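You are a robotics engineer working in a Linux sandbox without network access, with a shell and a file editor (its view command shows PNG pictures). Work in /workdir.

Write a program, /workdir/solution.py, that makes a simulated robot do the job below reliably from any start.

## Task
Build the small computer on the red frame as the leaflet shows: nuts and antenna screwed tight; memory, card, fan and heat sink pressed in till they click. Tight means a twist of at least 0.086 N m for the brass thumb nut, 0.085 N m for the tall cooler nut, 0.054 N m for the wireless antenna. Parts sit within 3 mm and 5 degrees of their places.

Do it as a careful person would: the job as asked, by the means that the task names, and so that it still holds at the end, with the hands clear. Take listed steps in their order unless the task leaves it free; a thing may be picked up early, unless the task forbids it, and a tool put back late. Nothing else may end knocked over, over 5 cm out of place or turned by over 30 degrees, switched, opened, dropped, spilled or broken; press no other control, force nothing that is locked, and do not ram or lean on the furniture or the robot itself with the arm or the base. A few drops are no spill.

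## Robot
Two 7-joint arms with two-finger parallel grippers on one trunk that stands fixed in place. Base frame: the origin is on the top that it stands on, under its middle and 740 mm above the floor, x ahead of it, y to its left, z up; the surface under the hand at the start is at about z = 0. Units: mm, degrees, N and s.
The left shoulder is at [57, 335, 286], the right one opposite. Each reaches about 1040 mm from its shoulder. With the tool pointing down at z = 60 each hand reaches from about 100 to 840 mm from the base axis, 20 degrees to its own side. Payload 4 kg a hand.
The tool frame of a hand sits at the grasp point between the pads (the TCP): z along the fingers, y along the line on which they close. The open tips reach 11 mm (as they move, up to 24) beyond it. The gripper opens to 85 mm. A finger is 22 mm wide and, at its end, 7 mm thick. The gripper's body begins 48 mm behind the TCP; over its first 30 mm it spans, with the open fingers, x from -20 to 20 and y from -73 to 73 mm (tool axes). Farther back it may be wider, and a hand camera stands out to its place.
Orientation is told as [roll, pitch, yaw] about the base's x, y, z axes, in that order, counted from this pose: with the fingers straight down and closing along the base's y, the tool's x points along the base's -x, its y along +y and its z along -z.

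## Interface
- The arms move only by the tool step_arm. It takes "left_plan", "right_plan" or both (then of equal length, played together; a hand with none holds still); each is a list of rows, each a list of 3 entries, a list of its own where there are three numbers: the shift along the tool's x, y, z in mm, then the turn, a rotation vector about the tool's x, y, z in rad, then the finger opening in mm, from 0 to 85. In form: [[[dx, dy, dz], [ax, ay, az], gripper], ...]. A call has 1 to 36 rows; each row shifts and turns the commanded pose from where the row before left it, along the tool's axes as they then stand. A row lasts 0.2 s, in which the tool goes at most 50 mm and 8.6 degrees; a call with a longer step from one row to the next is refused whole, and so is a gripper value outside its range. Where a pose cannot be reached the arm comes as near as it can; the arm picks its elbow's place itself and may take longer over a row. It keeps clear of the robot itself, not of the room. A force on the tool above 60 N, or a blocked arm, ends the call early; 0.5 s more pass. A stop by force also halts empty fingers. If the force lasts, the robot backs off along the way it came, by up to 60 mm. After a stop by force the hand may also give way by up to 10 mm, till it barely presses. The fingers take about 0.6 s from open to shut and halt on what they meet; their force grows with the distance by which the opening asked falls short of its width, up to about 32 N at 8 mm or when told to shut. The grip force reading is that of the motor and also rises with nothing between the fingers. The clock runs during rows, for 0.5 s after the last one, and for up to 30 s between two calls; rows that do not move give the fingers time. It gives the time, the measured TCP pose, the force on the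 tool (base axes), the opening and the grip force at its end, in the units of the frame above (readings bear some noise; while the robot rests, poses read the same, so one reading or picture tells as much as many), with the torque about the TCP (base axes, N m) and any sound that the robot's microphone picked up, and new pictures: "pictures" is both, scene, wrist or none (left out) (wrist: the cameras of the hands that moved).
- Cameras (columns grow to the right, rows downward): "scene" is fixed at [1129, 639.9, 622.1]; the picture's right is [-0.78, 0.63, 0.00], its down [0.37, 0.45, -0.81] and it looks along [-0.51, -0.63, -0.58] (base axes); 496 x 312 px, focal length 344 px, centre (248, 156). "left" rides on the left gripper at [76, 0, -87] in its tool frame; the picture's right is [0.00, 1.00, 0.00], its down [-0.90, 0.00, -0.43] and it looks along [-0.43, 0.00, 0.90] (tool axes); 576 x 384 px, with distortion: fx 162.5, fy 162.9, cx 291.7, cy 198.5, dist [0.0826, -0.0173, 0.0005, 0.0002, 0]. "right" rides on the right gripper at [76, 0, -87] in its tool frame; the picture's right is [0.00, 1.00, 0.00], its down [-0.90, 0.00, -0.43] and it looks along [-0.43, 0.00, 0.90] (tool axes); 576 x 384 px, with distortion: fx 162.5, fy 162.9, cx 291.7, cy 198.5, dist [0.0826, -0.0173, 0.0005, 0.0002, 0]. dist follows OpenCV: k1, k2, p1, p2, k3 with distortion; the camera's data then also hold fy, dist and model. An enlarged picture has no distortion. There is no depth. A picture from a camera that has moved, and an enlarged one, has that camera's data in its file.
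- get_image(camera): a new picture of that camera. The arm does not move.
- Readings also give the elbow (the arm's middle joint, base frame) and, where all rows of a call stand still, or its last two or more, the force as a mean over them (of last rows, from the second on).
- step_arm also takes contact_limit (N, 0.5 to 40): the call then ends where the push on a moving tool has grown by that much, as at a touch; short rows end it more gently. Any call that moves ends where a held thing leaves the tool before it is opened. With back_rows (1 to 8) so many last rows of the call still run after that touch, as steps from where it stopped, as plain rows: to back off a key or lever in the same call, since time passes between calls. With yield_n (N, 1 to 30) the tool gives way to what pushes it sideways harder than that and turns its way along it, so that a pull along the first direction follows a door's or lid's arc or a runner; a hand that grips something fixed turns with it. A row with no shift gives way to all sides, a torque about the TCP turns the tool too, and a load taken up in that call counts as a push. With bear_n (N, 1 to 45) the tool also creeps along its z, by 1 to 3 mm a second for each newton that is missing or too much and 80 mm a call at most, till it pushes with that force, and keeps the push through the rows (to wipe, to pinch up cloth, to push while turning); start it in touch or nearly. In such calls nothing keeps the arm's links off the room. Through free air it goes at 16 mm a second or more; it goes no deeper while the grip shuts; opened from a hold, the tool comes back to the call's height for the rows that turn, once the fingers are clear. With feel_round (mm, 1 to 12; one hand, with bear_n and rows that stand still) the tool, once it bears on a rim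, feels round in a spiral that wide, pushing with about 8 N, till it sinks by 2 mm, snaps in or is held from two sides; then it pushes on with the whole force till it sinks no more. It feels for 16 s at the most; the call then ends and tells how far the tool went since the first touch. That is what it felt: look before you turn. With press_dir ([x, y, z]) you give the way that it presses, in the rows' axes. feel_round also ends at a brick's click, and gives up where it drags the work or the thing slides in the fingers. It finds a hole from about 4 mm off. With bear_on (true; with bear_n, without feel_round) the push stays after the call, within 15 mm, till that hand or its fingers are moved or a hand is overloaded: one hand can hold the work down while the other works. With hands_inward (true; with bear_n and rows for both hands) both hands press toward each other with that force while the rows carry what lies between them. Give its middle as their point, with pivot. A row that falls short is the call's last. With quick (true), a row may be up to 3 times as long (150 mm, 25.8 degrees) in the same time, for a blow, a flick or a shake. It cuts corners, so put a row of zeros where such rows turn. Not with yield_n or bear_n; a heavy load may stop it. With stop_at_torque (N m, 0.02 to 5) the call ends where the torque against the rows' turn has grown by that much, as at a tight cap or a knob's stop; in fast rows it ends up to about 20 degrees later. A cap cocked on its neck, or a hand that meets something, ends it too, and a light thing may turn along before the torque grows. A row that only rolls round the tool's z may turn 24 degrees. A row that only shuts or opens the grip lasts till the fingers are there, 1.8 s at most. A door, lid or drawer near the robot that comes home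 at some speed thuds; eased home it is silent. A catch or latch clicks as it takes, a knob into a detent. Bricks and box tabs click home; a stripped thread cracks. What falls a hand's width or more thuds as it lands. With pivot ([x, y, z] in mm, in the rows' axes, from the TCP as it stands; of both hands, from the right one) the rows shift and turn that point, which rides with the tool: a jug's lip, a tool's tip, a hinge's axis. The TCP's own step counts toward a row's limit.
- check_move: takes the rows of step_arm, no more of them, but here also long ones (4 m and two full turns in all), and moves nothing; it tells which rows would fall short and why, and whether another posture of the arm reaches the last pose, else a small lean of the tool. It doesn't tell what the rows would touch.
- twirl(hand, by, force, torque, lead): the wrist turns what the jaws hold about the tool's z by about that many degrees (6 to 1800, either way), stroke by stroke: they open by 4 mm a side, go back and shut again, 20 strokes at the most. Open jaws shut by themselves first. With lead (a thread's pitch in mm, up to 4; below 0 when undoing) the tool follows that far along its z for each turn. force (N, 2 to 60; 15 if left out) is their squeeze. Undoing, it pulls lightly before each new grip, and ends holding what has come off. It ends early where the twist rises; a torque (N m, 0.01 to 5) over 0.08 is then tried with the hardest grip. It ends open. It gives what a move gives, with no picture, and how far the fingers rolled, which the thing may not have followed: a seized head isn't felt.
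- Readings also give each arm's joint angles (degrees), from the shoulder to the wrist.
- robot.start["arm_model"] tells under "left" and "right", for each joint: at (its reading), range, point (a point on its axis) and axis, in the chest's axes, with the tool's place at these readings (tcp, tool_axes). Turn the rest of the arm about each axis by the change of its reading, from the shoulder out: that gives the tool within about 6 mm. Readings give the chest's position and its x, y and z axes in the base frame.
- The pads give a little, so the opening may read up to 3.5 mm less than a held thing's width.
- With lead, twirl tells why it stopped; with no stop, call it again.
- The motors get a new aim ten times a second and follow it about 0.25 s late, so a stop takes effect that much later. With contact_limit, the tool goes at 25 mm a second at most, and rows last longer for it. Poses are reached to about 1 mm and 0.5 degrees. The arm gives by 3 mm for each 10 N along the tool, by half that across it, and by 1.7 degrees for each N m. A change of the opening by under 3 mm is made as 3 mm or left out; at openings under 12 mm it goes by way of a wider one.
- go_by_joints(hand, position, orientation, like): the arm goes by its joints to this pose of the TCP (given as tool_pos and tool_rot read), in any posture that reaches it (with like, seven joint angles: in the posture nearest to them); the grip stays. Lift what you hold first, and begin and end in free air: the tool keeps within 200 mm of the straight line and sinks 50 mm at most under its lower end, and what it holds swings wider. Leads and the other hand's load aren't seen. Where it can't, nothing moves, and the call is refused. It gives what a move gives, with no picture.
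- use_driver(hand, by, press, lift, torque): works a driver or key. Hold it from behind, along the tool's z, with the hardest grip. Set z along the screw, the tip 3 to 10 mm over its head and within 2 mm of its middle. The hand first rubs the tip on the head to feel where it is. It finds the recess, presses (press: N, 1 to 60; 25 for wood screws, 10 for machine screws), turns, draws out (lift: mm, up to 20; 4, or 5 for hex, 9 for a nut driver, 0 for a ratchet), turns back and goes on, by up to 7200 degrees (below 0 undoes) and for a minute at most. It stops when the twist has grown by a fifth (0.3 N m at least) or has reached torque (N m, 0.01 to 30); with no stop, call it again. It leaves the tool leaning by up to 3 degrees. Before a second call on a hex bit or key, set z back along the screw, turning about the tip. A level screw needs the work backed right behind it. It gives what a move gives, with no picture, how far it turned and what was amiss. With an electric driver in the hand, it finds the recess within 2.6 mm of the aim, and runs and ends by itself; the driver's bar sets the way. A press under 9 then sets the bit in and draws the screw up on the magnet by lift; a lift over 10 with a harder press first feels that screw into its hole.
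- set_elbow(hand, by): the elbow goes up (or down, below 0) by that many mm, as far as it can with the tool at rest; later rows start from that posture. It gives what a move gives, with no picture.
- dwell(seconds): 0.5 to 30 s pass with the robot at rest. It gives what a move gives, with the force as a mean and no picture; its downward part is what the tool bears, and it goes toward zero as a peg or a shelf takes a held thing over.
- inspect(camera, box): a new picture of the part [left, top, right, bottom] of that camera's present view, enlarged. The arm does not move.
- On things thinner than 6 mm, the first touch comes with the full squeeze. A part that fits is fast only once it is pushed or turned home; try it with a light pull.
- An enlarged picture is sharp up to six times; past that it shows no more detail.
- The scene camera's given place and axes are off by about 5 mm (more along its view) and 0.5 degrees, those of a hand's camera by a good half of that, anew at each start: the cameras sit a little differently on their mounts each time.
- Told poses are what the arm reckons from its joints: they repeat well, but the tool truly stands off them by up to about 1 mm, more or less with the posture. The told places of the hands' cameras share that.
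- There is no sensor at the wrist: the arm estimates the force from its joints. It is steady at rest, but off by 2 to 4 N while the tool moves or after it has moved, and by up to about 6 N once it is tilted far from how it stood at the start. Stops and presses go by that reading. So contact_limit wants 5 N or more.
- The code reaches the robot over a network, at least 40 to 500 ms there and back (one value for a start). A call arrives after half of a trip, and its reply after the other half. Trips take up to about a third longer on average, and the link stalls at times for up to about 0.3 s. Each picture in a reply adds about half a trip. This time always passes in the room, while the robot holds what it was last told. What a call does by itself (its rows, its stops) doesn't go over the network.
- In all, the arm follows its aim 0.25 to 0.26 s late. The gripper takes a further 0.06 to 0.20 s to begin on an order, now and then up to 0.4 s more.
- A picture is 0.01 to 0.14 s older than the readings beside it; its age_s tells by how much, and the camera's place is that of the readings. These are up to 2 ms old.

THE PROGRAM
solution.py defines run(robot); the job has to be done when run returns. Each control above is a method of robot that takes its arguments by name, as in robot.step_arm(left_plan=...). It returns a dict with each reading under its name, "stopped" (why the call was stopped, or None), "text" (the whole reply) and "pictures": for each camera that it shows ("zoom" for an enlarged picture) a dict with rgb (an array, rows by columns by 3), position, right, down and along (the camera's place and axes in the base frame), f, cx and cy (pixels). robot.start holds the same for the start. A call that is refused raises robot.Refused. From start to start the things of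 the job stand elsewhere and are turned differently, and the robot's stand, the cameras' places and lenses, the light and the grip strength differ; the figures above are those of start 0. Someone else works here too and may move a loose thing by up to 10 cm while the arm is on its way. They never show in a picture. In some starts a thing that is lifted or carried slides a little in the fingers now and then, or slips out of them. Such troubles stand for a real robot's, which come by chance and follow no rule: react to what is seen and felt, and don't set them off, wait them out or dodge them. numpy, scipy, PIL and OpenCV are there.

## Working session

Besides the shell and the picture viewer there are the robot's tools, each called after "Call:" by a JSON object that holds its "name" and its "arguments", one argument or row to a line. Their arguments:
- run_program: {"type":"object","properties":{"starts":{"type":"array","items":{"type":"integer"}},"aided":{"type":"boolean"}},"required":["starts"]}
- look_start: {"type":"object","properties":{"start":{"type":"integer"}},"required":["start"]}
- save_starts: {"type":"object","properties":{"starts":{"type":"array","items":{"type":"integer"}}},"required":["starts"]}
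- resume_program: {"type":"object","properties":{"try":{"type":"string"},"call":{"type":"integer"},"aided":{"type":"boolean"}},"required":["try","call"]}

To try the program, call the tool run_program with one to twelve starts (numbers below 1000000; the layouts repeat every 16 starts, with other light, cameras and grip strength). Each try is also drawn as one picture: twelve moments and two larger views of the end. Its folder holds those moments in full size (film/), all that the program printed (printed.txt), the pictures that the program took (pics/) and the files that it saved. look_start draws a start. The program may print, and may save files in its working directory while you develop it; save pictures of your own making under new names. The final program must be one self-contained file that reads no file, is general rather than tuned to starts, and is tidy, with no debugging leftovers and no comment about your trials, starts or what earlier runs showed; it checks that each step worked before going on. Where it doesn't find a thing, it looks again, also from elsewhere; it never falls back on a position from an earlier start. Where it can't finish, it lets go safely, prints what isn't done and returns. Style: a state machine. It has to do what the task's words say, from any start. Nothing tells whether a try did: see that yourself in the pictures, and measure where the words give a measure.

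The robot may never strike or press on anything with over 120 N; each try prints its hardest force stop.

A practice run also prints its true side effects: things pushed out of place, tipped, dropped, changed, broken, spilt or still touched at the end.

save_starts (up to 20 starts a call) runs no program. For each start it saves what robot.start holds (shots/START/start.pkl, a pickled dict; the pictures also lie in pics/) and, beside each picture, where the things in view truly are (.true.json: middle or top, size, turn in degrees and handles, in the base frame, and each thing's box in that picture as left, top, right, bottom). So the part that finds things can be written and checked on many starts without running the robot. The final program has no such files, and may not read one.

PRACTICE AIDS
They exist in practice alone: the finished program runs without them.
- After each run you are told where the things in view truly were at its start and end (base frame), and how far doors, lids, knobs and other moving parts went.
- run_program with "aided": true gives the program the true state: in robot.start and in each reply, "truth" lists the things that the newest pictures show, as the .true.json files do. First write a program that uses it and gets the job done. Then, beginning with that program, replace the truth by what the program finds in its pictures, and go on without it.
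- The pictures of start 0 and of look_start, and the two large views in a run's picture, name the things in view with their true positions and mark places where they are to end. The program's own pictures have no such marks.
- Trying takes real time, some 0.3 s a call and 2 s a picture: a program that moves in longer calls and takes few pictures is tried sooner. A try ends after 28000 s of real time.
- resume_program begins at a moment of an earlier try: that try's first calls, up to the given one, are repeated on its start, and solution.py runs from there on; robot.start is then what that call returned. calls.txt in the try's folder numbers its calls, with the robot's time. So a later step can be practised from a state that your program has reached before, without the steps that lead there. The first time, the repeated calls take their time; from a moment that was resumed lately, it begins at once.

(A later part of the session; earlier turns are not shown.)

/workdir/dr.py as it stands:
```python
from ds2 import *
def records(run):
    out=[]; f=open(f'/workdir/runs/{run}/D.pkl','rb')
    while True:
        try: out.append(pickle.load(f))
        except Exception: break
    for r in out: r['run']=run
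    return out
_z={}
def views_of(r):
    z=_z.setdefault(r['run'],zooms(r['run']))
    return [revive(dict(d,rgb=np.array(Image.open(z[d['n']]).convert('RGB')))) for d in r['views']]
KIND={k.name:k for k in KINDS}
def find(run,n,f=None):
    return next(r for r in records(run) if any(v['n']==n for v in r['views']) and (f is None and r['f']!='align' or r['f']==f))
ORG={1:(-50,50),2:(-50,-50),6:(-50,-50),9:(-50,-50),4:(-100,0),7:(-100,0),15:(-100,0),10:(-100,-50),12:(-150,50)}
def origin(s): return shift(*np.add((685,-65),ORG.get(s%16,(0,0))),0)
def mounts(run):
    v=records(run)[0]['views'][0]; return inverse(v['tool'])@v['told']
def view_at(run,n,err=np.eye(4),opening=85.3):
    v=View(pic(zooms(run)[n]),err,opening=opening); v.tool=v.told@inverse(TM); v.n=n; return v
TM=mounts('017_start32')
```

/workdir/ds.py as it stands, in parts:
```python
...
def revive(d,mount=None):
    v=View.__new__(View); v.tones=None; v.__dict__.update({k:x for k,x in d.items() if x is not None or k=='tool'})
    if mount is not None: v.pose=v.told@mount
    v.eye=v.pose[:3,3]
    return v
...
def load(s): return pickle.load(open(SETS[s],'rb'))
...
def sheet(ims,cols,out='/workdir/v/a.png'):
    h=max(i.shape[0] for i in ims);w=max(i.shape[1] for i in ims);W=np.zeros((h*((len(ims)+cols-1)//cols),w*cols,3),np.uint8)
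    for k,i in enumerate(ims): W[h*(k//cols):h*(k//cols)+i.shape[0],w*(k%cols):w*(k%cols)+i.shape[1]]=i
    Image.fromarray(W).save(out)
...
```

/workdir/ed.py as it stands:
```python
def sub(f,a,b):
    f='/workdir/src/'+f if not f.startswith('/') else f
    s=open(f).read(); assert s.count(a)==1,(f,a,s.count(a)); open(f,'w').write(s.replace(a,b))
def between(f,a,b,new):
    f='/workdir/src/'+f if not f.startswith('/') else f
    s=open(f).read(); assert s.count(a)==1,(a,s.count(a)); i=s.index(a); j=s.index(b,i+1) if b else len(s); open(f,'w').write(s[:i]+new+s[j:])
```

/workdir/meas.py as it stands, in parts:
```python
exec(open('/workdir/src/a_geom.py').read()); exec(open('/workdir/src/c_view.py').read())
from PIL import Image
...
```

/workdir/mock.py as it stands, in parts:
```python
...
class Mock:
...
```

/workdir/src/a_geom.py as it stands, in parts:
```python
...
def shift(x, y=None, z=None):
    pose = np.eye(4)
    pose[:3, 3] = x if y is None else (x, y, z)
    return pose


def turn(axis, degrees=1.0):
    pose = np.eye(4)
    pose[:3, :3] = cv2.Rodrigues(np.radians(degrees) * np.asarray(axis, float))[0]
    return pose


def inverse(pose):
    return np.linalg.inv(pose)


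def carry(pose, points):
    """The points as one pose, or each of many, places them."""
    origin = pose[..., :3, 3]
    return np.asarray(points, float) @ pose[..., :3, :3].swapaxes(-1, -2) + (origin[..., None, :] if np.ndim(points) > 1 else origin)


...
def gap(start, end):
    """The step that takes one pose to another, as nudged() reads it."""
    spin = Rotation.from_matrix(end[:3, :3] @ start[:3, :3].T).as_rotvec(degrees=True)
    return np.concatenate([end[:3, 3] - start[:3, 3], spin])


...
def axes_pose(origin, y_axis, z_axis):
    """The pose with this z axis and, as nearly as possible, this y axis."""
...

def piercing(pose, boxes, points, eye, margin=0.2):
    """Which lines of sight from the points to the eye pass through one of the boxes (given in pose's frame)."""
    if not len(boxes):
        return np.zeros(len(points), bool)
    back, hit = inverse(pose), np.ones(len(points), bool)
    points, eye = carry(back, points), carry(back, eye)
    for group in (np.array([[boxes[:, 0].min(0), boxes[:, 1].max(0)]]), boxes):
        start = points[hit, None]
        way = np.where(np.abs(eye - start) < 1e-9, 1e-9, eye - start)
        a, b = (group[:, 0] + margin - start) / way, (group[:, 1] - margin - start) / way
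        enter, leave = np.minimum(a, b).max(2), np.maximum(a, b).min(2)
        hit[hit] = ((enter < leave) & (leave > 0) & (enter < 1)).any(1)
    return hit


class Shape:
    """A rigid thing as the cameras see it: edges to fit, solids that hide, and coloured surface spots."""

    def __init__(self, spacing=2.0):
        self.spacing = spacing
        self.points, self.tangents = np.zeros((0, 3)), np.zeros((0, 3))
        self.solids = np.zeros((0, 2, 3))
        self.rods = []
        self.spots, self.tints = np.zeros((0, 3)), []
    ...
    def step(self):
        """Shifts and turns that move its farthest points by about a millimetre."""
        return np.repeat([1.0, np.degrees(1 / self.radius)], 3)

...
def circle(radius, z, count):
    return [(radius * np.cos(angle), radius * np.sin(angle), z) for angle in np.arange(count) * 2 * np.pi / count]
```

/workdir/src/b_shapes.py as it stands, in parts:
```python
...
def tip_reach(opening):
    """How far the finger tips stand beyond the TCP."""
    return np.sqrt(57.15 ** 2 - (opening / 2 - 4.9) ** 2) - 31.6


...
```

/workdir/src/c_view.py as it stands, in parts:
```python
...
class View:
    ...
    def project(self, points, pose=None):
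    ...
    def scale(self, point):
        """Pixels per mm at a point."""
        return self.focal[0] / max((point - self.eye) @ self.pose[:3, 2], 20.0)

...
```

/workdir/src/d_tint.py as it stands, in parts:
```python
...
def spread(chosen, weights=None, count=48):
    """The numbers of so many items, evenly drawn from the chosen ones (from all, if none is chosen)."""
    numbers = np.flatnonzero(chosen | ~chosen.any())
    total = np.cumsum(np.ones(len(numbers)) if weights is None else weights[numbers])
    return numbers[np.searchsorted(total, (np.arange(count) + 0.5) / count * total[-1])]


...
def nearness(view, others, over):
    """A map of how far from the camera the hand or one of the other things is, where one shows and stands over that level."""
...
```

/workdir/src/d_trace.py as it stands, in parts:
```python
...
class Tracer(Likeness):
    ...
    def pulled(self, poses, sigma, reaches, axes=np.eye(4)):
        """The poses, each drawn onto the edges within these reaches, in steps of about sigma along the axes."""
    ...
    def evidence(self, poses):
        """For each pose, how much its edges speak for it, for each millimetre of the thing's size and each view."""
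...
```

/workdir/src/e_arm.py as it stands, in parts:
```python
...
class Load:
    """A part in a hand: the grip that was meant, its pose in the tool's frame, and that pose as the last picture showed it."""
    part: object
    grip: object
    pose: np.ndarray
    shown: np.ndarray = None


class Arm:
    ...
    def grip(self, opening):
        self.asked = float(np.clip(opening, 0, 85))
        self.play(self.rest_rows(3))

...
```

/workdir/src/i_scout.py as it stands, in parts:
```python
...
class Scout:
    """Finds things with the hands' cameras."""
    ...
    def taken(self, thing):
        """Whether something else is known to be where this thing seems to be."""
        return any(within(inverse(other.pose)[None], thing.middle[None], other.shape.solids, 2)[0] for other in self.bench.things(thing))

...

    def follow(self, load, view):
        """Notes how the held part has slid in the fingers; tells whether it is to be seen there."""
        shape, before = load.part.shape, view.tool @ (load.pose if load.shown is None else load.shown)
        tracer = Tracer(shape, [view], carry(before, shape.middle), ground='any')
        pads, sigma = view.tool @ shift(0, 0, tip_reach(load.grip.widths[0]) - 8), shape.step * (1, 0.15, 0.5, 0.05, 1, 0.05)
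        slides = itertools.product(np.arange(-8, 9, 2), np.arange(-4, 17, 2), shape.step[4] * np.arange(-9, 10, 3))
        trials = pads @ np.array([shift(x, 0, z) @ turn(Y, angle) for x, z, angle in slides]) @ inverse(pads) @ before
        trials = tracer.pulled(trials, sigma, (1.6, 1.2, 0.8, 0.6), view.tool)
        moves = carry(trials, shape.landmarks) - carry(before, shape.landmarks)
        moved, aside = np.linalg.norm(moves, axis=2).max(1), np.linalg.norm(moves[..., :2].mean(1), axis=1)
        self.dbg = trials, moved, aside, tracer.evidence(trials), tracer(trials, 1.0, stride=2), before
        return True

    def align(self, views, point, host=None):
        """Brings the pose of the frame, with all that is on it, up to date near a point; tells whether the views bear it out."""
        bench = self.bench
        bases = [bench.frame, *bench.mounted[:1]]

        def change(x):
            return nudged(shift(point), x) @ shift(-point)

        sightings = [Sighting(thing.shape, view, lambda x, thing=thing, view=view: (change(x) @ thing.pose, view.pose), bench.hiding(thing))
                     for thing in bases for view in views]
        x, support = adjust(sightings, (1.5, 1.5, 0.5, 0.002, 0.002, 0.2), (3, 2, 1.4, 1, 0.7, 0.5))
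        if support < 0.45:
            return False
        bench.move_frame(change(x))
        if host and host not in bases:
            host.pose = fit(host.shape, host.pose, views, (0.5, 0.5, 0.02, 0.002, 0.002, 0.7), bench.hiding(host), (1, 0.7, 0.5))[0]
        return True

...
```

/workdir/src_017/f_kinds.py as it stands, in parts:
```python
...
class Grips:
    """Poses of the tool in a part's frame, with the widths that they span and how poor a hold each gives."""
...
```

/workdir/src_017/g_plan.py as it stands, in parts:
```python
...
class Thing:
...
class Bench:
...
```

View /workdir/v/a.png

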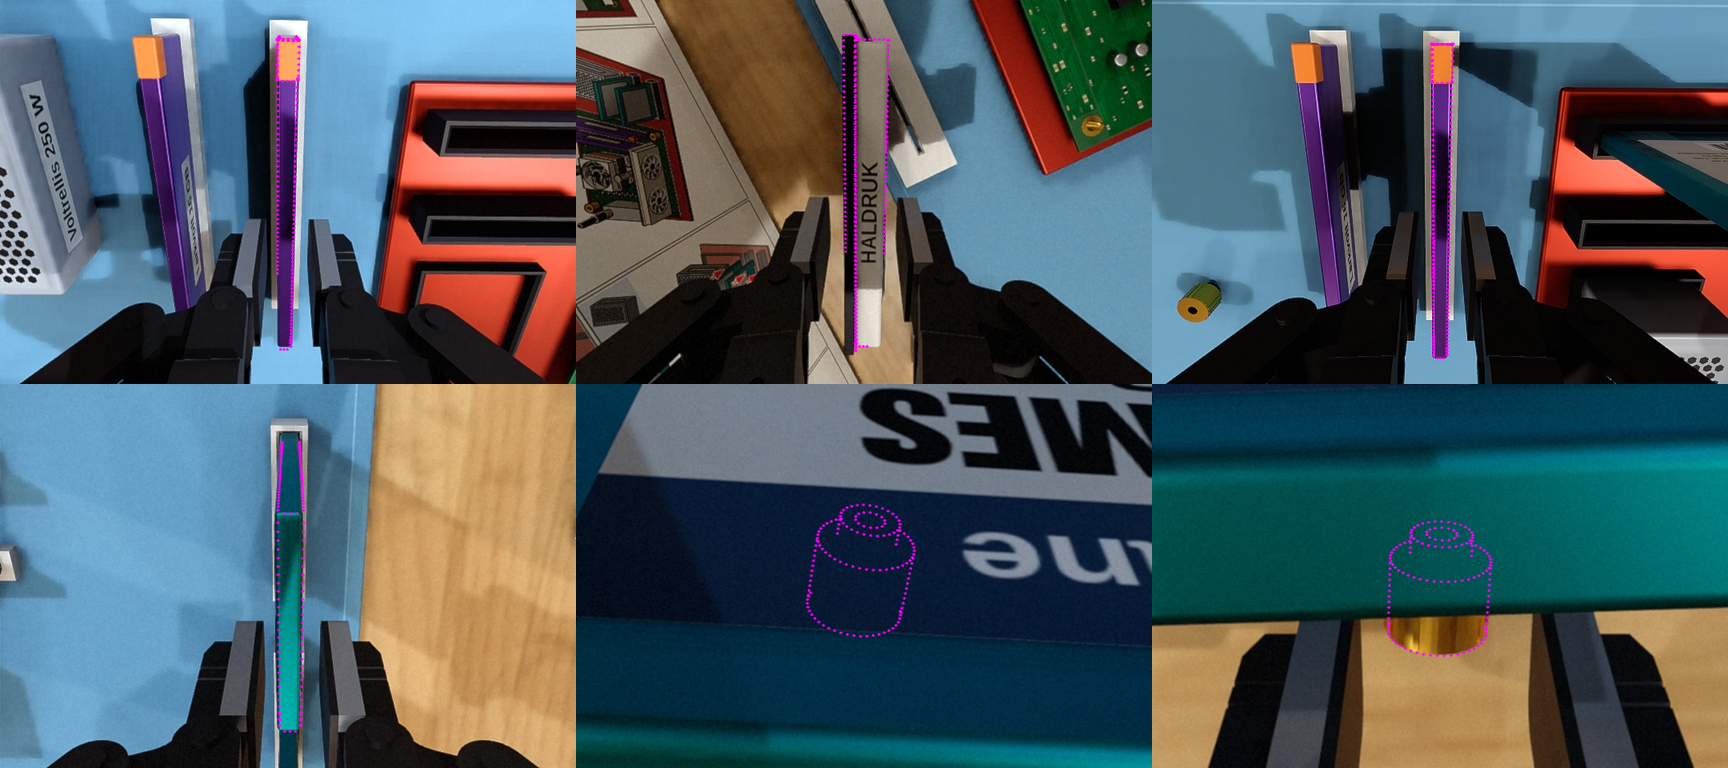

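```bash
cd /workdir && cat > t41.py <<'EOF'
from dq import *
m=Mock(0); sc=Scout(m,None,Bench()); D=pickle.load(open('v/follow.pkl','rb')); shown=None
for run,n,name,first,pose,width,v,tr in D:
    kind=KIND[name]; v=revive(v); sh=kind.shape
    if first: shown=None
    L=Load(Thing(sh,v.tool@pose,kind),Grips(inverse(pose)[None],np.array([width]),np.zeros(1)),pose,shown)
    t0=time.process_time(); sc.follow(L,v); T,moved,aside,ev,li,before=sc.dbg; dt=time.process_time()-t0
    near=moved<(2.2 if first else 1.3); 
    k=np.argmax(np.where(near,ev,-9)); j=np.argmax(np.where(~near,ev,-9)); d=lambda i:gap(inverse(v.tool)@before@shift(sh.middle),inverse(v.tool)@T[i]@shift(sh.middle))[[0,1,2,4]].round(1)
    if first: shown=inverse(v.tool)@T[k]
    print('%s:%d %s %s %.2f L%.2f %s | %.2f L%.2f %s %s'%(run[9:],n,name[:6],'F' if first else '',ev[k],li[k],d(k),ev[j],li[j],d(j),'<<' if ev[j]>ev[k]+.03 else ''),flush=True)
print(dt)
EOF
OMP_NUM_THREADS=1 python3 t41.py | sed 's/  */ /g; s/\[ /[/g; s/\. / /g; s/ \]/]/g; s/\.\]/]/g; s/\b0\././g'
```

```text
32:43 mother F .37 L0.67 [.9 -.1 -.7 -.2] | .43 L0.68 [1.3 .1 -2 -1] <<
32:44 mother .39 L0.69 [.1 -.1 -.4 -.4] | .35 L0.68 [.1 0 -.3 -.9] 
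32:45 mother .34 L0.69 [0 -0 -.3 -.1] | .38 L0.69 [.1 -0 -.4 -.7] <<
32:55 brass F .58 L0.56 [.3 -0 -1.7 -.3] | .57 L0.54 [.9 0 -2.5 -1.5] 
32:56 brass .58 L0.61 [.2 -0 -.1 .2] | .57 L0.62 [-.9 -0 1.4 .7] 
32:57 brass .51 L0.59 [-.2 .1 .3 .4] | .52 L0.57 [1 .1 -1.4 -.1] 
32:64 brass F .47 L0.60 [-.6 -.1 -.6 .5] | .48 L0.63 [-9.9 -0 4.9 -30.5] 
32:65 brass .45 L0.43 [.3 .1 -.3 .9] | .47 L0.41 [1.2 0 -1.6 .6] 
32:66 brass .45 L0.39 [0 -.1 -.2 -.5] | .44 L0.43 [-8.9 0 5 -30.7] 
34:53 mother F .30 L0.67 [-.7 -.1 -.8 0] | .41 L0.68 [-.6 0 -1.8 -.2] <<
34:54 mother .35 L0.68 [.1 -0 -.4 -.5] | .33 L0.67 [.1 -0 -.4 -1] 
34:55 mother .40 L0.67 [.1 -.1 -.4 -.4] | .37 L0.67 [.2 -0 -.5 -.9] 
34:61 memory F .22 L0.66 [.3 -0 1.7 .2] | .22 L0.66 [.6 -0 1.5 .8] 
34:62 memory .19 L0.64 [.1 -.1 -.1 .2] | .18 L0.63 [1 -.1 -1.9 1.5] 
34:63 memory .15 L0.65 [.3 -.1 -0 0] | .17 L0.65 [-1.3 -.2 3.5 -2.6] 
34:67 memory F .23 L0.68 [0 -0 1.8 -.2] | .22 L0.67 [-.3 -0 3.5 -2] 
34:68 memory .17 L0.67 [.4 -.1 -0 .3] | .18 L0.66 [1.3 -.1 -2 1.6] 
34:69 memory .16 L0.69 [.4 -.1 -.1 .3] | .20 L0.68 [1.3 -.2 -2.1 1.7] <<
34:115 antenn F .19 L0.63 [.3 -.1 -.6 .2] | .28 L0.69 [1.6 -.3 16.1 -19.5] <<
34:116 antenn .15 L0.60 [.4 .1 -.6 -0] | .15 L0.61 [1.6 0 10.4 -21.5] 
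34:117 antenn .12 L0.62 [.1 0 -.2 .3] | .13 L0.63 [-1.4 .1 1.8 1.6] 
34:118 antenn .17 L0.64 [-.1 -.1 -.1 .2] | .25 L0.66 [1.4 -.1 16.4 -19.7] <<
34:119 antenn .16 L0.61 [.4 0 -.5 -.2] | .17 L0.62 [1.4 -.1 16.2 -19.7] 
34:121 antenn .16 L0.61 [-0 0 0 .6] | .24 L0.64 [1.7 -0 16.4 -19.6] <<
34:122 antenn .15 L0.66 [.4 0 -0 -.2] | .22 L0.65 [1.6 -.1 16.5 -19.5] <<
35:43 mother F .40 L0.68 [.5 -.1 -.3 0] | .26 L0.65 [.6 -.1 -.2 -1.4] 
35:44 mother .36 L0.66 [-.2 0 -.1 .2] | .38 L0.66 [0 -0 -.3 -.8] 
35:45 mother .35 L0.66 [-.1 0 -.1 .1] | .35 L0.65 [.1 0 -.3 -1] 
35:51 heat s F .65 L0.64 [-.1 -0 -.2 -.4] | 1.01 L0.28 [16 -0 15.4 31] <<
35:52 heat s .33 L0.65 [.9 0 -.2 1.9] | 1.03 L0.69 [-1.8 0 13.3 25] <<
35:53 heat s .17 L0.65 [.2 -0 -.1 -3.7] | 1.08 L0.68 [-1.2 -0 12.5 25] <<
35:57 heat s F 1.02 L0.66 [.6 -0 -.1 -.2] | 1.01 L0.65 [1.7 0 -1.6 .5] 
35:58 heat s .88 L0.64 [-.2 0 .2 -0] | .85 L0.64 [-1.2 -0 1.5 -.3] 
35:59 heat s .82 L0.59 [.1 0 -.2 .1] | .78 L0.59 [-1.2 -0 1.5 -.8] 
35:66 heat s F .85 L0.61 [.4 -0 -.4 -.9] | .89 L0.60 [1.8 -0 -2 .1] <<
35:67 heat s .93 L0.64 [.3 -0 -.4 .3] | .95 L0.63 [1.6 0 -2 1.1] 
35:68 heat s .96 L0.65 [.3 -0 -.4 .3] | .97 L0.64 [1.5 0 -1.9 .8] 
35:72 proces F .32 L0.70 [.2 -.1 -.8 .3] | .35 L0.64 [-3.7 .1 6.3 -14.7] <<
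35:80 proces F .36 L0.66 [-.1 -.1 -.5 -.6] | .38 L0.68 [-2.6 -0 3.7 -5.7] 
35:81 proces .46 L0.68 [.3 -0 -.6 .6] | .46 L0.68 [1.2 0 -2 1.6] 
35:85 proces F .42 L0.69 [.1 .1 .3 -1.6] | .41 L0.59 [-8.2 .1 12.8 -19.3] 
35:86 proces .30 L0.69 [-.1 -0 -.2 1.4] | .30 L0.68 [.3 0 -1.9 -1] 
35:87 proces .37 L0.69 [.1 -0 -.4 1.8] | .44 L0.40 [5.6 .1 -2.9 -17.7] <<
35:100 cooler F -.01 L0.59 [.3 .1 -1.4 .4] | .05 L0.59 [-.3 .1 -.6 -2.8] <<
35:101 cooler -.10 L0.61 [-.2 0 .5 -.1] | -.02 L0.62 [1.2 -0 1.2 5.6] <<
35:102 cooler -.04 L0.60 [.3 .1 .1 -.2] | -.01 L0.60 [.8 .1 -0 -3] 
35:108 fan F .82 L0.66 [.6 0 -.3 -.4] | .66 L0.66 [1 .1 -1.4 -1.1] 
35:109 fan .79 L0.64 [.2 0 -.2 .1] | .75 L0.63 [.6 0 -.9 .7] 
35:110 fan .72 L0.66 [.3 0 -.3 .5] | .70 L0.66 [.6 .1 -.9 .6] 
37:43 mother F .38 L0.65 [.9 -.1 -.6 -.1] | .22 L0.65 [1.2 -.1 -.5 -.9] 
37:44 mother .41 L0.63 [.2 -0 -.2 -.3] | .36 L0.64 [.2 0 -.2 -.8] 
37:45 mother .38 L0.64 [.1 -0 -.2 -.2] | .32 L0.64 [.2 0 -.3 -.8] 
37:51 graphi F .17 L0.47 [-1.1 .2 -.1 .3] | .24 L0.47 [-.4 .2 .2 4.9] <<
37:52 graphi .22 L0.44 [-.1 0 -.1 .6] | .29 L0.46 [1.1 0 .1 4.6] <<
37:53 graphi .04 L0.44 [-9.6 .1 -4.7 -6.3] | .26 L0.44 [1 .2 .1 4.6] <<
37:54 graphi .24 L0.44 [-.3 .2 -.2 .7] | .28 L0.45 [.9 .2 .1 4.5] <<
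37:62 antenn F .17 L0.62 [-.7 -0 -.4 .3] | .31 L0.63 [.9 0 16 -19.1] <<
37:63 antenn .09 L0.57 [.1 .1 -.6 .7] | .19 L0.59 [2.9 .1 14.1 -20.1] <<
37:64 antenn .07 L0.57 [.1 0 -.6 .8] | .15 L0.58 [3.4 -0 8.1 -22] <<
37:71 drive F .46 L0.75 [.3 -0 -1.4 -0] | .41 L0.74 [.8 -0 -2.4 -.3] 
37:72 drive .48 L0.70 [-.1 0 .3 .2] | .47 L0.70 [-.7 0 1.3 .4] 
37:73 drive .47 L0.69 [-.1 0 .3 .1] | .47 L0.70 [-.6 -0 1.5 .7] 
37:74 drive .47 L0.70 [-.1 0 .2 .1] | .46 L0.70 [-.7 0 1.3 .4] 
37:80 power F .40 L0.59 [-.3 -.1 -.7 -.3] | .30 L0.57 [-.3 -.1 -1.6 -.7] 
37:81 power .33 L0.59 [-.2 -0 .2 -.3] | .29 L0.58 [0 -0 -.9 -.6] 
37:82 power .28 L0.60 [-.1 -.1 -0 -.2] | .23 L0.59 [0 -0 -1.1 -.6] 
37:89 power F .34 L0.59 [-.6 -.2 -.5 -.1] | .26 L0.54 [-1.8 -.2 -2.7 -3.4] 
37:90 power .37 L0.58 [-.1 -.1 -0 0] | .28 L0.56 [.1 -.1 -1.7 -.5] 
37:91 power .29 L0.60 [-0 -.2 -.1 .2] | .24 L0.54 [-1.1 -.2 -2.4 -3] 
37:97 memory F .09 L0.61 [.9 -.2 -.4 -.6] | .19 L0.64 [-2.2 -.2 -2.5 1.1] <<
37:98 memory .07 L0.56 [-6.9 -0 -3.9 -7.4] | .20 L0.57 [-4.9 0 1.3 -1] <<
37:99 memory .08 L0.55 [-6.6 -.1 -3.7 -7.1] | .18 L0.60 [-3.5 -.1 -1.9 2] <<
41:43 mother F .46 L0.67 [.7 .1 -0 -.1] | .22 L0.63 [.9 .1 -.1 -2.1] 
41:44 mother .37 L0.67 [-.1 -0 .2 -.1] | .24 L0.65 [.3 0 -.2 -1.9] 
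41:45 mother .42 L0.67 [-.1 0 .1 -.1] | .31 L0.66 [-.2 0 -.1 .8] 
41:51 proces F .31 L0.70 [.6 -.2 -1.5 .6] | .37 L0.65 [-4.6 0 7 -15] <<
41:52 proces .28 L0.69 [-.2 0 .1 -.2] | .27 L0.69 [-1.1 -0 1.4 -1.1] 
41:53 proces .33 L0.70 [.1 -0 -.2 .5] | .36 L0.70 [-1.1 -0 1.3 -.5] 
41:58 proces F .38 L0.56 [-.3 .1 .6 .6] | .42 L0.58 [-5.5 -.1 7.2 -7.9] <<
41:59 proces .36 L0.57 [.1 -0 -0 -1] | .37 L0.57 [-1 -0 1.5 -2.7] 
41:60 proces .41 L0.55 [.1 .1 .1 -.9] | .41 L0.55 [1.3 -0 -1.5 .7] 
41:66 cooler F .22 L0.62 [1.2 .2 .9 -.8] | .24 L0.62 [.5 .2 1.8 -2.1] 
41:67 cooler .13 L0.61 [-.1 0 .2 .2] | .09 L0.60 [.3 .1 -1 -2.2] 
41:68 cooler .07 L0.60 [-.1 -0 .2 -.5] | .12 L0.59 [-.4 0 .2 -1.8] <<
41:69 cooler .00 L0.62 [-.2 0 .2 -.4] | -.01 L0.63 [-.4 -0 1.3 -.6] 
41:70 cooler .13 L0.63 [-.1 0 .2 .2] | .06 L0.63 [.2 0 0 2] 
41:77 cooler F -.71 L0.50 [-.1 .1 -.1 -.6] | -.53 L0.44 [-5.1 -0 -4 3.8] <<
41:78 cooler -.78 L0.46 [.1 0 0 .2] | -.40 L0.38 [-6.7 -0 -4.1 7.8] <<
41:79 cooler -.82 L0.41 [.1 .1 -.1 -.1] | -.53 L0.37 [-7.5 0 -3.5 7.1] <<
41:80 cooler -.84 L0.47 [-.3 -0 .4 -.8] | -.49 L0.43 [-6.5 -0 -3.9 6] <<
41:81 cooler -.85 L0.42 [-0 0 .4 -.7] | -.56 L0.43 [-6.2 0 -3.9 6.6] <<
41:88 cooler F .54 L0.68 [.4 0 1 .9] | .50 L0.68 [-.6 0 1.2 -1.1] 
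41:89 cooler .28 L0.58 [-.2 -0 -.2 -.7] | .26 L0.58 [-1 -0 .6 -2.4] 
41:90 cooler .21 L0.59 [-.3 0 -.2 -.8] | .24 L0.60 [.1 0 -.9 -1] 
41:91 cooler .33 L0.59 [-.2 -0 -.2 -.7] | .30 L0.58 [-.4 -.1 -.6 -1.8] 
41:99 tall c F .22 L0.71 [.6 .4 .2 1.4] | .23 L0.78 [-9.5 -0 7.6 -10.3] 
41:100 tall c .14 L0.69 [-1 .1 .4 -.7] | .18 L0.68 [2.1 .1 -3.8 -3.5] <<
41:101 tall c .18 L0.72 [-.2 .1 -.2 -1.8] | .22 L0.73 [-6.3 .1 7.9 5.9] <<
41:103 tall c .15 L0.69 [.1 .1 -.6 -2.6] | .21 L0.67 [2.1 .1 -3.8 -3.4] <<
41:104 tall c .15 L0.71 [-.3 0 -.1 -1.5] | .20 L0.73 [-6.2 0 7.9 5.7] <<
41:106 tall c .15 L0.69 [-.4 -0 -.2 -1.3] | .18 L0.72 [-4.8 -.2 5.9 2.2] <<
41:107 tall c .20 L0.70 [-.6 -0 0 -.7] | .21 L0.70 [-3.4 -.1 4 1.2] 
41:113 tall c F .23 L0.68 [.4 .2 -.2 1] | .26 L0.71 [-4.4 -0 5.8 6.4] 
41:114 tall c .14 L0.71 [0 -0 -.4 -1.1] | .22 L0.74 [-6.4 0 7.9 6.7] <<
41:115 tall c .18 L0.52 [-.2 -0 -.3 -.8] | .23 L0.46 [-6.4 -0 7.8 6.3] <<
41:116 tall c .20 L0.73 [0 -0 -.3 -1.5] | .28 L0.76 [-6.6 -0 8 6.5] <<
41:117 tall c .15 L0.71 [-.1 -.1 -.3 -1] | .19 L0.71 [-2 -0 1.8 1.1] <<
41:118 tall c .17 L0.71 [-0 -.1 -.3 -1.7] | .26 L0.74 [-5 -.2 5.8 4.8] <<
41:120 tall c .16 L0.70 [-0 -.1 -.3 -1.7] | .18 L0.73 [-6.6 -.1 8 6.5] 
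41:121 tall c .15 L0.69 [-0 -.1 -.4 -1.9] | .23 L0.74 [-6.6 -.1 8 6.4] <<
41:123 tall c .16 L0.70 [-0 -.1 -.5 -1.9] | .20 L0.70 [2.5 -.1 -4.3 -3.6] <<
41:124 tall c .16 L0.69 [-.1 -.2 -.3 -1.9] | .25 L0.75 [-6.6 -.1 7.9 6.3] <<
44:47 drive F .10 L0.57 [.6 -0 -.6 .4] | .12 L0.58 [1.5 -0 -1.4 1.4] 
44:48 drive .09 L0.57 [.3 .1 0 .2] | .11 L0.58 [3.5 .1 11.4 8.4] 
44:49 drive .09 L0.56 [.4 0 -.3 .1] | .11 L0.57 [4.8 -0 -3.9 3.3] 
44:55 drive F .10 L0.59 [.5 -0 -.5 .3] | .11 L0.56 [4 -0 -3.5 2.1] 
44:56 drive .09 L0.54 [-.2 -.1 -.1 -.4] | .10 L0.58 [4.1 -.1 -3.5 1.9] 
44:57 drive .08 L0.58 [.5 0 -.6 -0] | .10 L0.56 [4.9 0 -4.4 2.3] 
44:64 drive F .10 L0.57 [-.4 -0 -.3 .4] | .12 L0.62 [1.6 -0 -1.9 6.4] 
44:65 drive .08 L0.58 [-.4 -0 .4 -0] | .10 L0.56 [7.9 0 15.9 -3.4] 
44:66 drive .06 L0.57 [.3 .1 -0 .7] | .09 L0.52 [7.9 -0 15.9 5.1] <<
44:73 drive F .07 L0.53 [.5 -.1 1.3 .2] | .11 L0.50 [2.1 0 11.6 6] <<
44:74 drive .09 L0.52 [.4 -0 -.5 .2] | .10 L0.52 [1.3 .1 -1.6 1.2] 
44:75 drive .10 L0.52 [-.2 -0 -.2 -.3] | .12 L0.51 [1.8 0 11.5 6.4] 
44:79 power F .40 L0.58 [.9 .1 -.2 -.5] | .32 L0.56 [1.1 .1 -1.5 -1] 
44:80 power .32 L0.59 [.2 .1 -0 0] | .30 L0.58 [.4 .1 -1.3 -.4] 
44:81 power .31 L0.60 [-0 0 -.1 -0] | .28 L0.58 [.2 0 -1.8 -.6] 
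44:88 power F .35 L0.59 [-.8 0 .4 -.3] | .26 L0.54 [-.2 0 -2.3 -.9] 
44:89 power .35 L0.59 [.2 0 -.1 .5] | .35 L0.58 [.3 0 -1.4 .1] 
44:90 power .31 L0.59 [.4 -0 -.6 .6] | .29 L0.58 [.3 0 -1.6 -.2] 
44:97 power F .33 L0.62 [-.8 -.1 .3 -.6] | .26 L0.62 [-1.3 .1 1.7 -.8] 
44:98 power .36 L0.63 [-.1 0 .1 0] | .29 L0.60 [.3 -0 -2.6 -1] 
44:99 power .27 L0.63 [-.1 0 .1 .1] | .26 L0.58 [-1.3 -0 -3.1 -3.3] 
44:105 mother F .42 L0.69 [.1 .1 -.2 -.1] | .23 L0.64 [.5 .1 -1.9 -1.4] 
44:106 mother .37 L0.67 [-0 0 -.1 -.1] | .33 L0.67 [.2 0 -.3 -1] 
44:107 mother .35 L0.67 [.1 .1 -.3 -.1] | .33 L0.68 [.2 0 -.3 -.8] 
44:113 graphi F -.15 L0.51 [-.8 -.2 1.6 0] | .19 L0.62 [-1.9 -.1 -1.8 -.1] <<
44:114 graphi -.18 L0.50 [-11.3 -0 -7.7 -7.9] | .20 L0.62 [-2.3 -0 -2.2 -.4] <<
44:116 graphi F .08 L0.48 [.8 .2 .5 .7] | .17 L0.46 [-1.2 .4 5.7 -4] <<
44:117 graphi .19 L0.49 [-.6 .1 .1 .1] | .25 L0.49 [.1 -0 1.7 2.2] <<
44:118 graphi .12 L0.47 [-9.8 .5 -4 -6.3] | .31 L0.48 [-.9 .5 2.4 -1.1] <<
44:119 graphi .14 L0.46 [-9.9 .5 -4.1 -6.3] | .31 L0.47 [-.7 .5 3.8 .4] <<
45:47 mother F .39 L0.69 [1.6 -0 -.2 -.6] | .24 L0.67 [.9 -0 -.2 1.1] 
45:48 mother -.15 L0.53 [.5 -.1 -.1 -.2] | .35 L0.69 [-.1 -.1 5.5 .3] <<
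45:49 mother -.13 L0.54 [.2 -.1 -.1 -.5] | .35 L0.69 [-.4 0 5.6 1.2] <<
45:50 mother -.06 L0.55 [.2 -0 0 -.3] | .32 L0.70 [-.4 .1 5.5 1] <<
.3674677480000028
```

```bash
cd /workdir && cat > /tmp/e3.py <<'EOF'
from ed import *
between('a_geom.py',"def piercing(","class Shape:",'''def entries(boxes, starts, ends, margin):
    """For each line from a start to an end, the share of the way at which it first meets one of the boxes; infinite if never."""
    ways = np.where(np.abs(ends - starts) < 1e-9, 1e-9, ends - starts)[:, None]
    starts = np.atleast_2d(starts)[:, None]
    a, b = (boxes[:, 0] + margin - starts) / ways, (boxes[:, 1] - margin - starts) / ways
    enter, leave = np.minimum(a, b).max(2), np.maximum(a, b).min(2)
    return np.where((enter < leave) & (leave > 0), enter, np.inf).min(1)


def piercing(pose, boxes, points, eye, margin=0.2):
    """Which lines of sight from the points to the eye pass through one of the boxes (given in pose's frame)."""
    back, hit = inverse(pose), np.ones(len(points), bool)
    points, eye = carry(back, points), carry(back, eye)
    for group in (np.array([[boxes[:, 0].min(0), boxes[:, 1].max(0)]]), boxes):
        hit[hit] = entries(group, points[hit], eye, margin) < 1
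    return hit


''')
open('/workdir/src/d_trace.py','a').write('''

def marks_on(shape, pose, view):
    """The edges that a picture shows on a thing, whatever makes them: as points on it and directions, of all bearings alike."""
    clear, doubled = cv2.cartToPolar(*np.float32(np.moveaxis(view.edges, 2, 0)))
    spare = np.ones((1 + 2 * round(view.scale(carry(pose, shape.middle))),) * 2, np.uint8)
    rows, columns = np.nonzero((clear > 400) & (cv2.erode(nearness(view, (), -1), spare) > 5000))
    seen_as, bearings = inverse(pose) @ view.pose, doubled[rows, columns] / 2
    rays = np.c_[(np.c_[columns, rows] - view.centre) / view.focal, np.ones(len(rows))] @ seen_as[:3, :3].T
    depths = np.concatenate([entries(shape.solids, seen_as[:3, 3], seen_as[:3, 3] + part, -0.7) for part in np.array_split(rays, 12)])
    on = np.isfinite(depths)
    if on.sum() < 60:
        return None
    sectors = (bearings * 6 / np.pi).round().astype(int) % 6
    chosen = spread(on, (np.bincount(sectors, on)[sectors] + 0.03 * on.sum()) ** -0.8, 300)
    tangents = np.c_[-np.sin(bearings), np.cos(bearings)][chosen] @ seen_as[:3, :2].T
    return np.float32([seen_as[:3, 3] + (depths[chosen, None] + 0.7) * rays[chosen], tangents])


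class Tracker(Tracer):
    """Traces a thing by the marks that an earlier picture showed on it."""

    def __init__(self, shape, view, near, marks):
        super().__init__(shape, [view], near)
        self.marks = marks

    def wires(self, poses, view):
        return self.marks[None], 10 * self.shape.radius / self.marks.shape[1]
''')
between('i_scout.py',"    def follow(self, load, view):","    def align(",'''    def follow(self, load, view):
        """Notes how the held part has slid in the fingers since its first picture; tells whether it is to be seen there."""
        shape, before = load.part.shape, view.tool @ load.pose
        if load.marks is None:
            load.marks = marks_on(shape, before, view)
            return True
        tracker = Tracker(shape, view, carry(before, shape.middle), load.marks)
        pads = axes_pose(carry(view.tool, (tip_reach(load.grip.widths[0]) - 8) * Z), view.tool[:3, 1], -Z + 0.01 * view.tool[:3, 2])
        slides = itertools.product((-6, -3, 0, 3, 6), np.arange(-6, 19, 1.5), shape.step[4] * np.arange(-9, 10, 3))
        trials = pads @ np.array([shift(x, 0, z) @ turn(Y, angle) for x, z, angle in slides]) @ inverse(pads) @ before
        trials = tracker.pulled(trials, shape.step * (0.1, 0.1, 1, 0.02, 0.5, 0.02), (1.6, 1.2, 0.8, 0.6, 0.4), pads)
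        slides = np.array([gap(np.eye(4), move) for move in inverse(pads) @ trials @ inverse(before) @ pads]) / shape.step
        self.dbg = trials, slides, tracker.evidence(trials), before
        return True

''')
sub('e_arm.py','''    """A part in a hand: the grip that was meant, its pose in the tool's frame, and that pose as the last picture showed it."""''','''    """A part in a hand: the grip that was meant, its pose in the tool's frame, and the marks that it showed when it was taken."""''')
sub('e_arm.py',"    shown: np.ndarray = None","    marks: np.ndarray = None")
EOF
PYTHONPATH=/workdir python3 /tmp/e3.py
grep -n "def axes_pose" -A8 src/a_geom.py >/dev/null
cat > t41.py <<'EOF'
from dq import *
m=Mock(0); sc=Scout(m,None,Bench()); D=pickle.load(open('v/follow.pkl','rb'))
for run,n,name,first,pose,width,v,tr in D:
    kind=KIND[name]; v=revive(v); sh=kind.shape
    if first:
        L=Load(Thing(sh,v.tool@pose,kind),Grips(inverse(pose)[None],np.array([width]),np.zeros(1)),pose); sc.follow(L,v); print('\n%s:%d %s'%(run[9:],n,name[:6]),L.marks is not None,end=''); continue
    if L.marks is None: continue
    t0=time.process_time(); sc.follow(L,v); T,sl,ev,before=sc.dbg; dt=time.process_time()-t0
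    near=np.linalg.norm(sl,axis=1)<1.5; k=np.argmax(np.where(near,ev,-9)); j=np.argmax(np.where(np.linalg.norm(sl[:,2:],axis=1)>2.5,ev-.1*abs(sl[:,0]),-9)); d=lambda i:sl[i,[0,2,4]].round(1)
    print(' | %.2f%s %.2f%s%s'%(ev[k],d(k),ev[j],d(j),'<<' if ev[j]>ev[k]-.1 else ''),end='',flush=True)
print(dt)
EOF
OMP_NUM_THREADS=1 python3 t41.py | sed 's/  */ /g; s/\[ /[/g; s/\. / /g; s/ \]/]/g; s/\.\]/]/g; s/\b0\././g; s/-0\b/0/g'
```

```text
32:43 mother True | .37[.1 .1 .1] .16[.1 .9 -2.6] | .28[0 .3 .1] .05[.1 1 -2.8]
32:55 brass True | .49[0 0 .1] .44[2 -3.6 -.6]<< | .46[0 0 -.1] .41[-2.2 3.4 .9]<<
32:64 brass True | .42[0 .1 .2] .29[-1.1 2.8 -.6] | .31[.1 -.3 -.1] .28[-1.4 2.8 -.3]<<
34:53 mother True | .38[0 0 -.2] .21[-.4 2.2 2.9] | .39[-.1 0 -.2] .18[-.4 2.2 2.9]
34:61 memory True | .48[0 .1 .1] .27[.2 -2.7 -.6] | .41[-.2 .7 -.8] .26[-.4 .4 -3.1]
34:67 memory True | .42[.1 .6 -.1] .23[0 -1.4 -2.3] | .47[0 .5 0] .39[-.3 2 -1.6]<<
34:115 antenn True | .58[.1 -.1 0] .54[2.6 -5.5 -1.2]<< | .71[0 .2 .2] .59[-.6 2.4 1.1] | .65[.2 -1.1 -.2] .66[.6 -3.3 -.7]<< | .73[.1 -.9 -.2] .69[.5 -2.9 -.7]<< | .66[.3 .3 0] .61[-.1 2.9 .3]<< | .59[.3 .6 0] .57[0 2.6 .3]<<
35:43 mother True | .28[.1 -.1 -.2] .18[-.2 1.2 2.6] | .24[0 .1 0] .17[.3 -1.1 -2.8]<<
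35:51 heat s True | .43[-.2 1.3 .5] .96[-.3 23.6 9.8]<< | .42[-.2 1.3 .5] .92[-.3 23.6 9.8]<<
35:57 heat s True | .31[0 0 .1] .02[-.4 -4 .9] | .37[-.1 .1 .1] .15[-.4 -4 .9]
35:66 heat s True | .21[0 0 0] -.03[-.4 -1.5 3.8] | .18[0 0 0] -.07[-.3 3.1 -2.3]
35:72 proces True
35:80 proces True | .61[0 -.1 .1] .36[.1 -1.3 2.6]
35:85 proces True | .33[0 0 -.2] .21[-.1 .3 -2.5] | .33[0 -.1 0] .07[.3 -.8 -3.7]
35:100 cooler True | .27[.4 -.6 .6] .11[0 -.5 -2.7] | .31[0 -.1 -.1] .11[0 -.6 -2.8]
35:108 fan True | .79[0 -.1 0] .46[.6 -.9 2.6] | .71[0 0 0] .40[.6 -.8 2.4]
37:43 mother True | .22[-.1 .1 .3] .09[.3 -1.2 -2.3] | .21[0 .3 .2] .06[.3 -1.7 -2.7]
37:51 graphi True | .47[0 .2 .1] .35[-.3 -1.2 -4.4] | .45[.1 -.1 .1] .39[-.2 -1.1 -2.3]<< | .31[.1 -.4 -.1] .27[-.1 -1.5 -2.6]<<
37:62 antenn True | .23[0 0 .1] .45[0 14.1 -8.9]<< | .28[.1 -.4 0] .23[-.3 7.3 -10.3]<<
37:71 drive True | .63[.1 -.2 0] .35[1.8 -3.6 -1.2] | .71[0 -.1 .1] .41[1.7 -3.8 -1] | .74[0 0 .1] .23[0 1.1 2.5]
37:80 power True | .81[-.2 .1 -.4] .43[-.1 -1.7 -2.2] | .80[0 -.1 -.1] .45[-.2 -1.6 -2.1]
37:89 power True | .82[-.1 0 -.1] .43[-.2 -1.5 -2.5] | .85[0 0 .1] .51[-.2 -1.4 -2.3]
37:97 memory True | .07[-.1 .2 0] .07[-.4 -.2 -4.5]<< | .04[0 .3 -.3] .02[-.4 0 -4.4]<<
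41:43 mother True | .47[0 .2 0] .22[.3 -1 -4] | .48[0 0 0] .23[.3 -1.1 -4]
41:51 proces True | .43[0 0 -.1] .36[-.1 .5 -2.5]<< | .55[0 -.1 0] .29[-.1 1.5 -5.5]
41:58 proces True | .55[.1 0 -.1] .45[2.7 -3.8 1.3] | .76[.6 -.8 .6] .46[.8 -1 2.5]
41:66 cooler True | .24[0 -.1 .1] .09[-.1 1.2 2.8] | .22[.2 -.3 1.2] .11[0 1.1 2.4] | .26[0 .1 .1] .10[0 .9 2.6] | .28[0 .2 .2] .15[0 1.3 2.8]
41:77 cooler True | -.23[-.1 .2 .2] -.26[.1 4.7 -.1]<< | -.17[0 .1 .2] -.21[.1 .2 2.5]<< | -.26[0 0 -.3] -.30[0 10.5 9.1]<< | -.25[.1 .1 -.3] -.24[0 -5.6 -9.1]<<
41:88 cooler True | .10[0 0 .2] -.04[-.1 -.7 -2.6] | .09[0 -.1 -.2] -.03[0 -.6 -2.7] | .05[0 0 0] -.06[0 .6 3.1]
41:99 tall c True | .04[.3 -1.3 -.4] -.01[1 -2.7 1.1]<< | .11[0 -.6 .1] -.01[.8 -2.3 1.4] | .06[.2 -.9 -.3] -.08[-.2 -1.2 -2.6] | .11[.1 -.5 -.2] -.07[.9 -2.3 1.3] | .01[.2 -1 -.3] -.07[0 -2 -3]<< | .16[.1 -.4 0] .00[.8 -2.2 1.4]
41:113 tall c True | .18[.1 -.2 -.1] -.03[-.3 11.3 9.6] | .24[0 -1.2 -.2] .23[0 -2.9 -.2]<< | .18[.1 -1 -.3] .10[0 3 -.2]<< | .20[-.1 -.1 -.1] .18[-.1 -2.7 -.2]<< | .17[-.1 -.7 -.1] .17[-.1 -2.6 -.1]<< | .20[-.1 -.1 0] .19[-.1 -2.7 -.2]<< | .23[-.1 -1.3 -.1] .24[-.1 -2.8 -.1]<< | .24[-.2 -.1 0] .22[-.2 -2.8 -.1]<< | .18[-.1 -.6 0] .19[-.1 -3.1 -.1]<<
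44:47 drive True | .01[0 .3 0] -.03[0 6.5 6.1]<< | -.05[.1 0 -.1] -.08[.1 3.1 2.9]<<
44:55 drive True | .03[.1 0 -.3] -.03[0 6.6 6]<< | -.11[.3 -.3 -.5] -.19[.3 6.1 5.3]<<
44:64 drive True | .04[-.1 .1 .2] -.03[0 -2.1 -2.9]<< | -.03[-.1 .2 .2] -.04[0 -2 -2.9]<<
44:73 drive True | .01[-.1 .3 .2] -.06[0 6.1 6.1]<< | .12[.1 -.1 0] .02[.4 2 2.4]<<
44:79 power True | .91[.1 -.1 0] .41[-.3 -.9 -3] | .93[0 0 0] .52[-2.5 2.5 -1.7]
44:88 power True | .95[-.3 .2 -.3] .44[-.3 -1 -3] | .87[0 0 .1] .32[-.3 -1.2 -3.4]
44:97 power True | .81[0 0 0] .39[-.1 -1.8 -2.5] | .80[0 .1 .2] .39[.2 1.6 2.4]
44:105 mother True | .27[0 .1 .1] .16[.2 -1.2 -2.8] | .24[0 .3 .1] .07[-.2 1.6 4.9]
44:113 graphi True | -.22[0 0 0] -.36[0 .9 2.3]
44:116 graphi True | .26[0 -.2 -.2] -.08[0 -1.6 -2.5] | .10[0 -.1 .1] .02[-.2 -1.3 -2.2]<< | .12[0 .3 .2] .04[.2 1.8 2.1]<<
45:47 mother True | -.18[.2 .2 -.2] .25[-.1 5.1 .3]<< | -.18[.1 .3 -.4] .18[-.1 5.1 .3]<< | -.18[.1 .2 -.2] .20[-.1 4.9 .4]<<.4696795839999979
```

```bash
cd /workdir && cat > t42.py <<'EOF'
from dq import *
m=Mock(0); sc=Scout(m,None,Bench()); D=pickle.load(open('v/follow.pkl','rb')); ims=[]; S=290
for a in sys.argv[1:]:
  i=next(i for i,d in enumerate(D) if a=='%s:%d'%(d[0][9:],d[1]))
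  for run,n,name,first,pose,width,v,tr in D[i:i+3]:
    kind=KIND[name]; v=revive(v); sh=kind.shape
    if first: L=Load(Thing(sh,v.tool@pose,kind),Grips(inverse(pose)[None],np.array([width]),np.zeros(1)),pose); sc.follow(L,v)
    px=v.project(carry(v.tool@pose,L.marks[0].astype(float))); c=(px.min(0)+px.max(0))/2; h=np.ptp(px,axis=0).max()*.6
    im=cv2.warpAffine(v.rgb,np.array([[S/2/h,0,S/2-c[0]*S/2/h],[0,S/2/h,S/2-c[1]*S/2/h]]),(S,S),flags=cv2.INTER_CUBIC)
    if len(ims)%3<2:
      for u in (px-c)*S/2/h+S/2: cv2.circle(im,tuple(int(x*16) for x in u),13,(255,0,255),-1,cv2.LINE_AA,4)
    cv2.putText(im,'%s:%d %.1f'%(run[9:],n,v.scale(carry(v.tool@pose,sh.middle))),(2,12),0,.45,(255,255,0),1); ims.append(im)
sheet(ims,6)
EOF
OMP_NUM_THREADS=1 python3 t42.py 44:47 37:97 41:113 34:115 32:55 37:62 41:88 44:116
```

```text
(no output)
```

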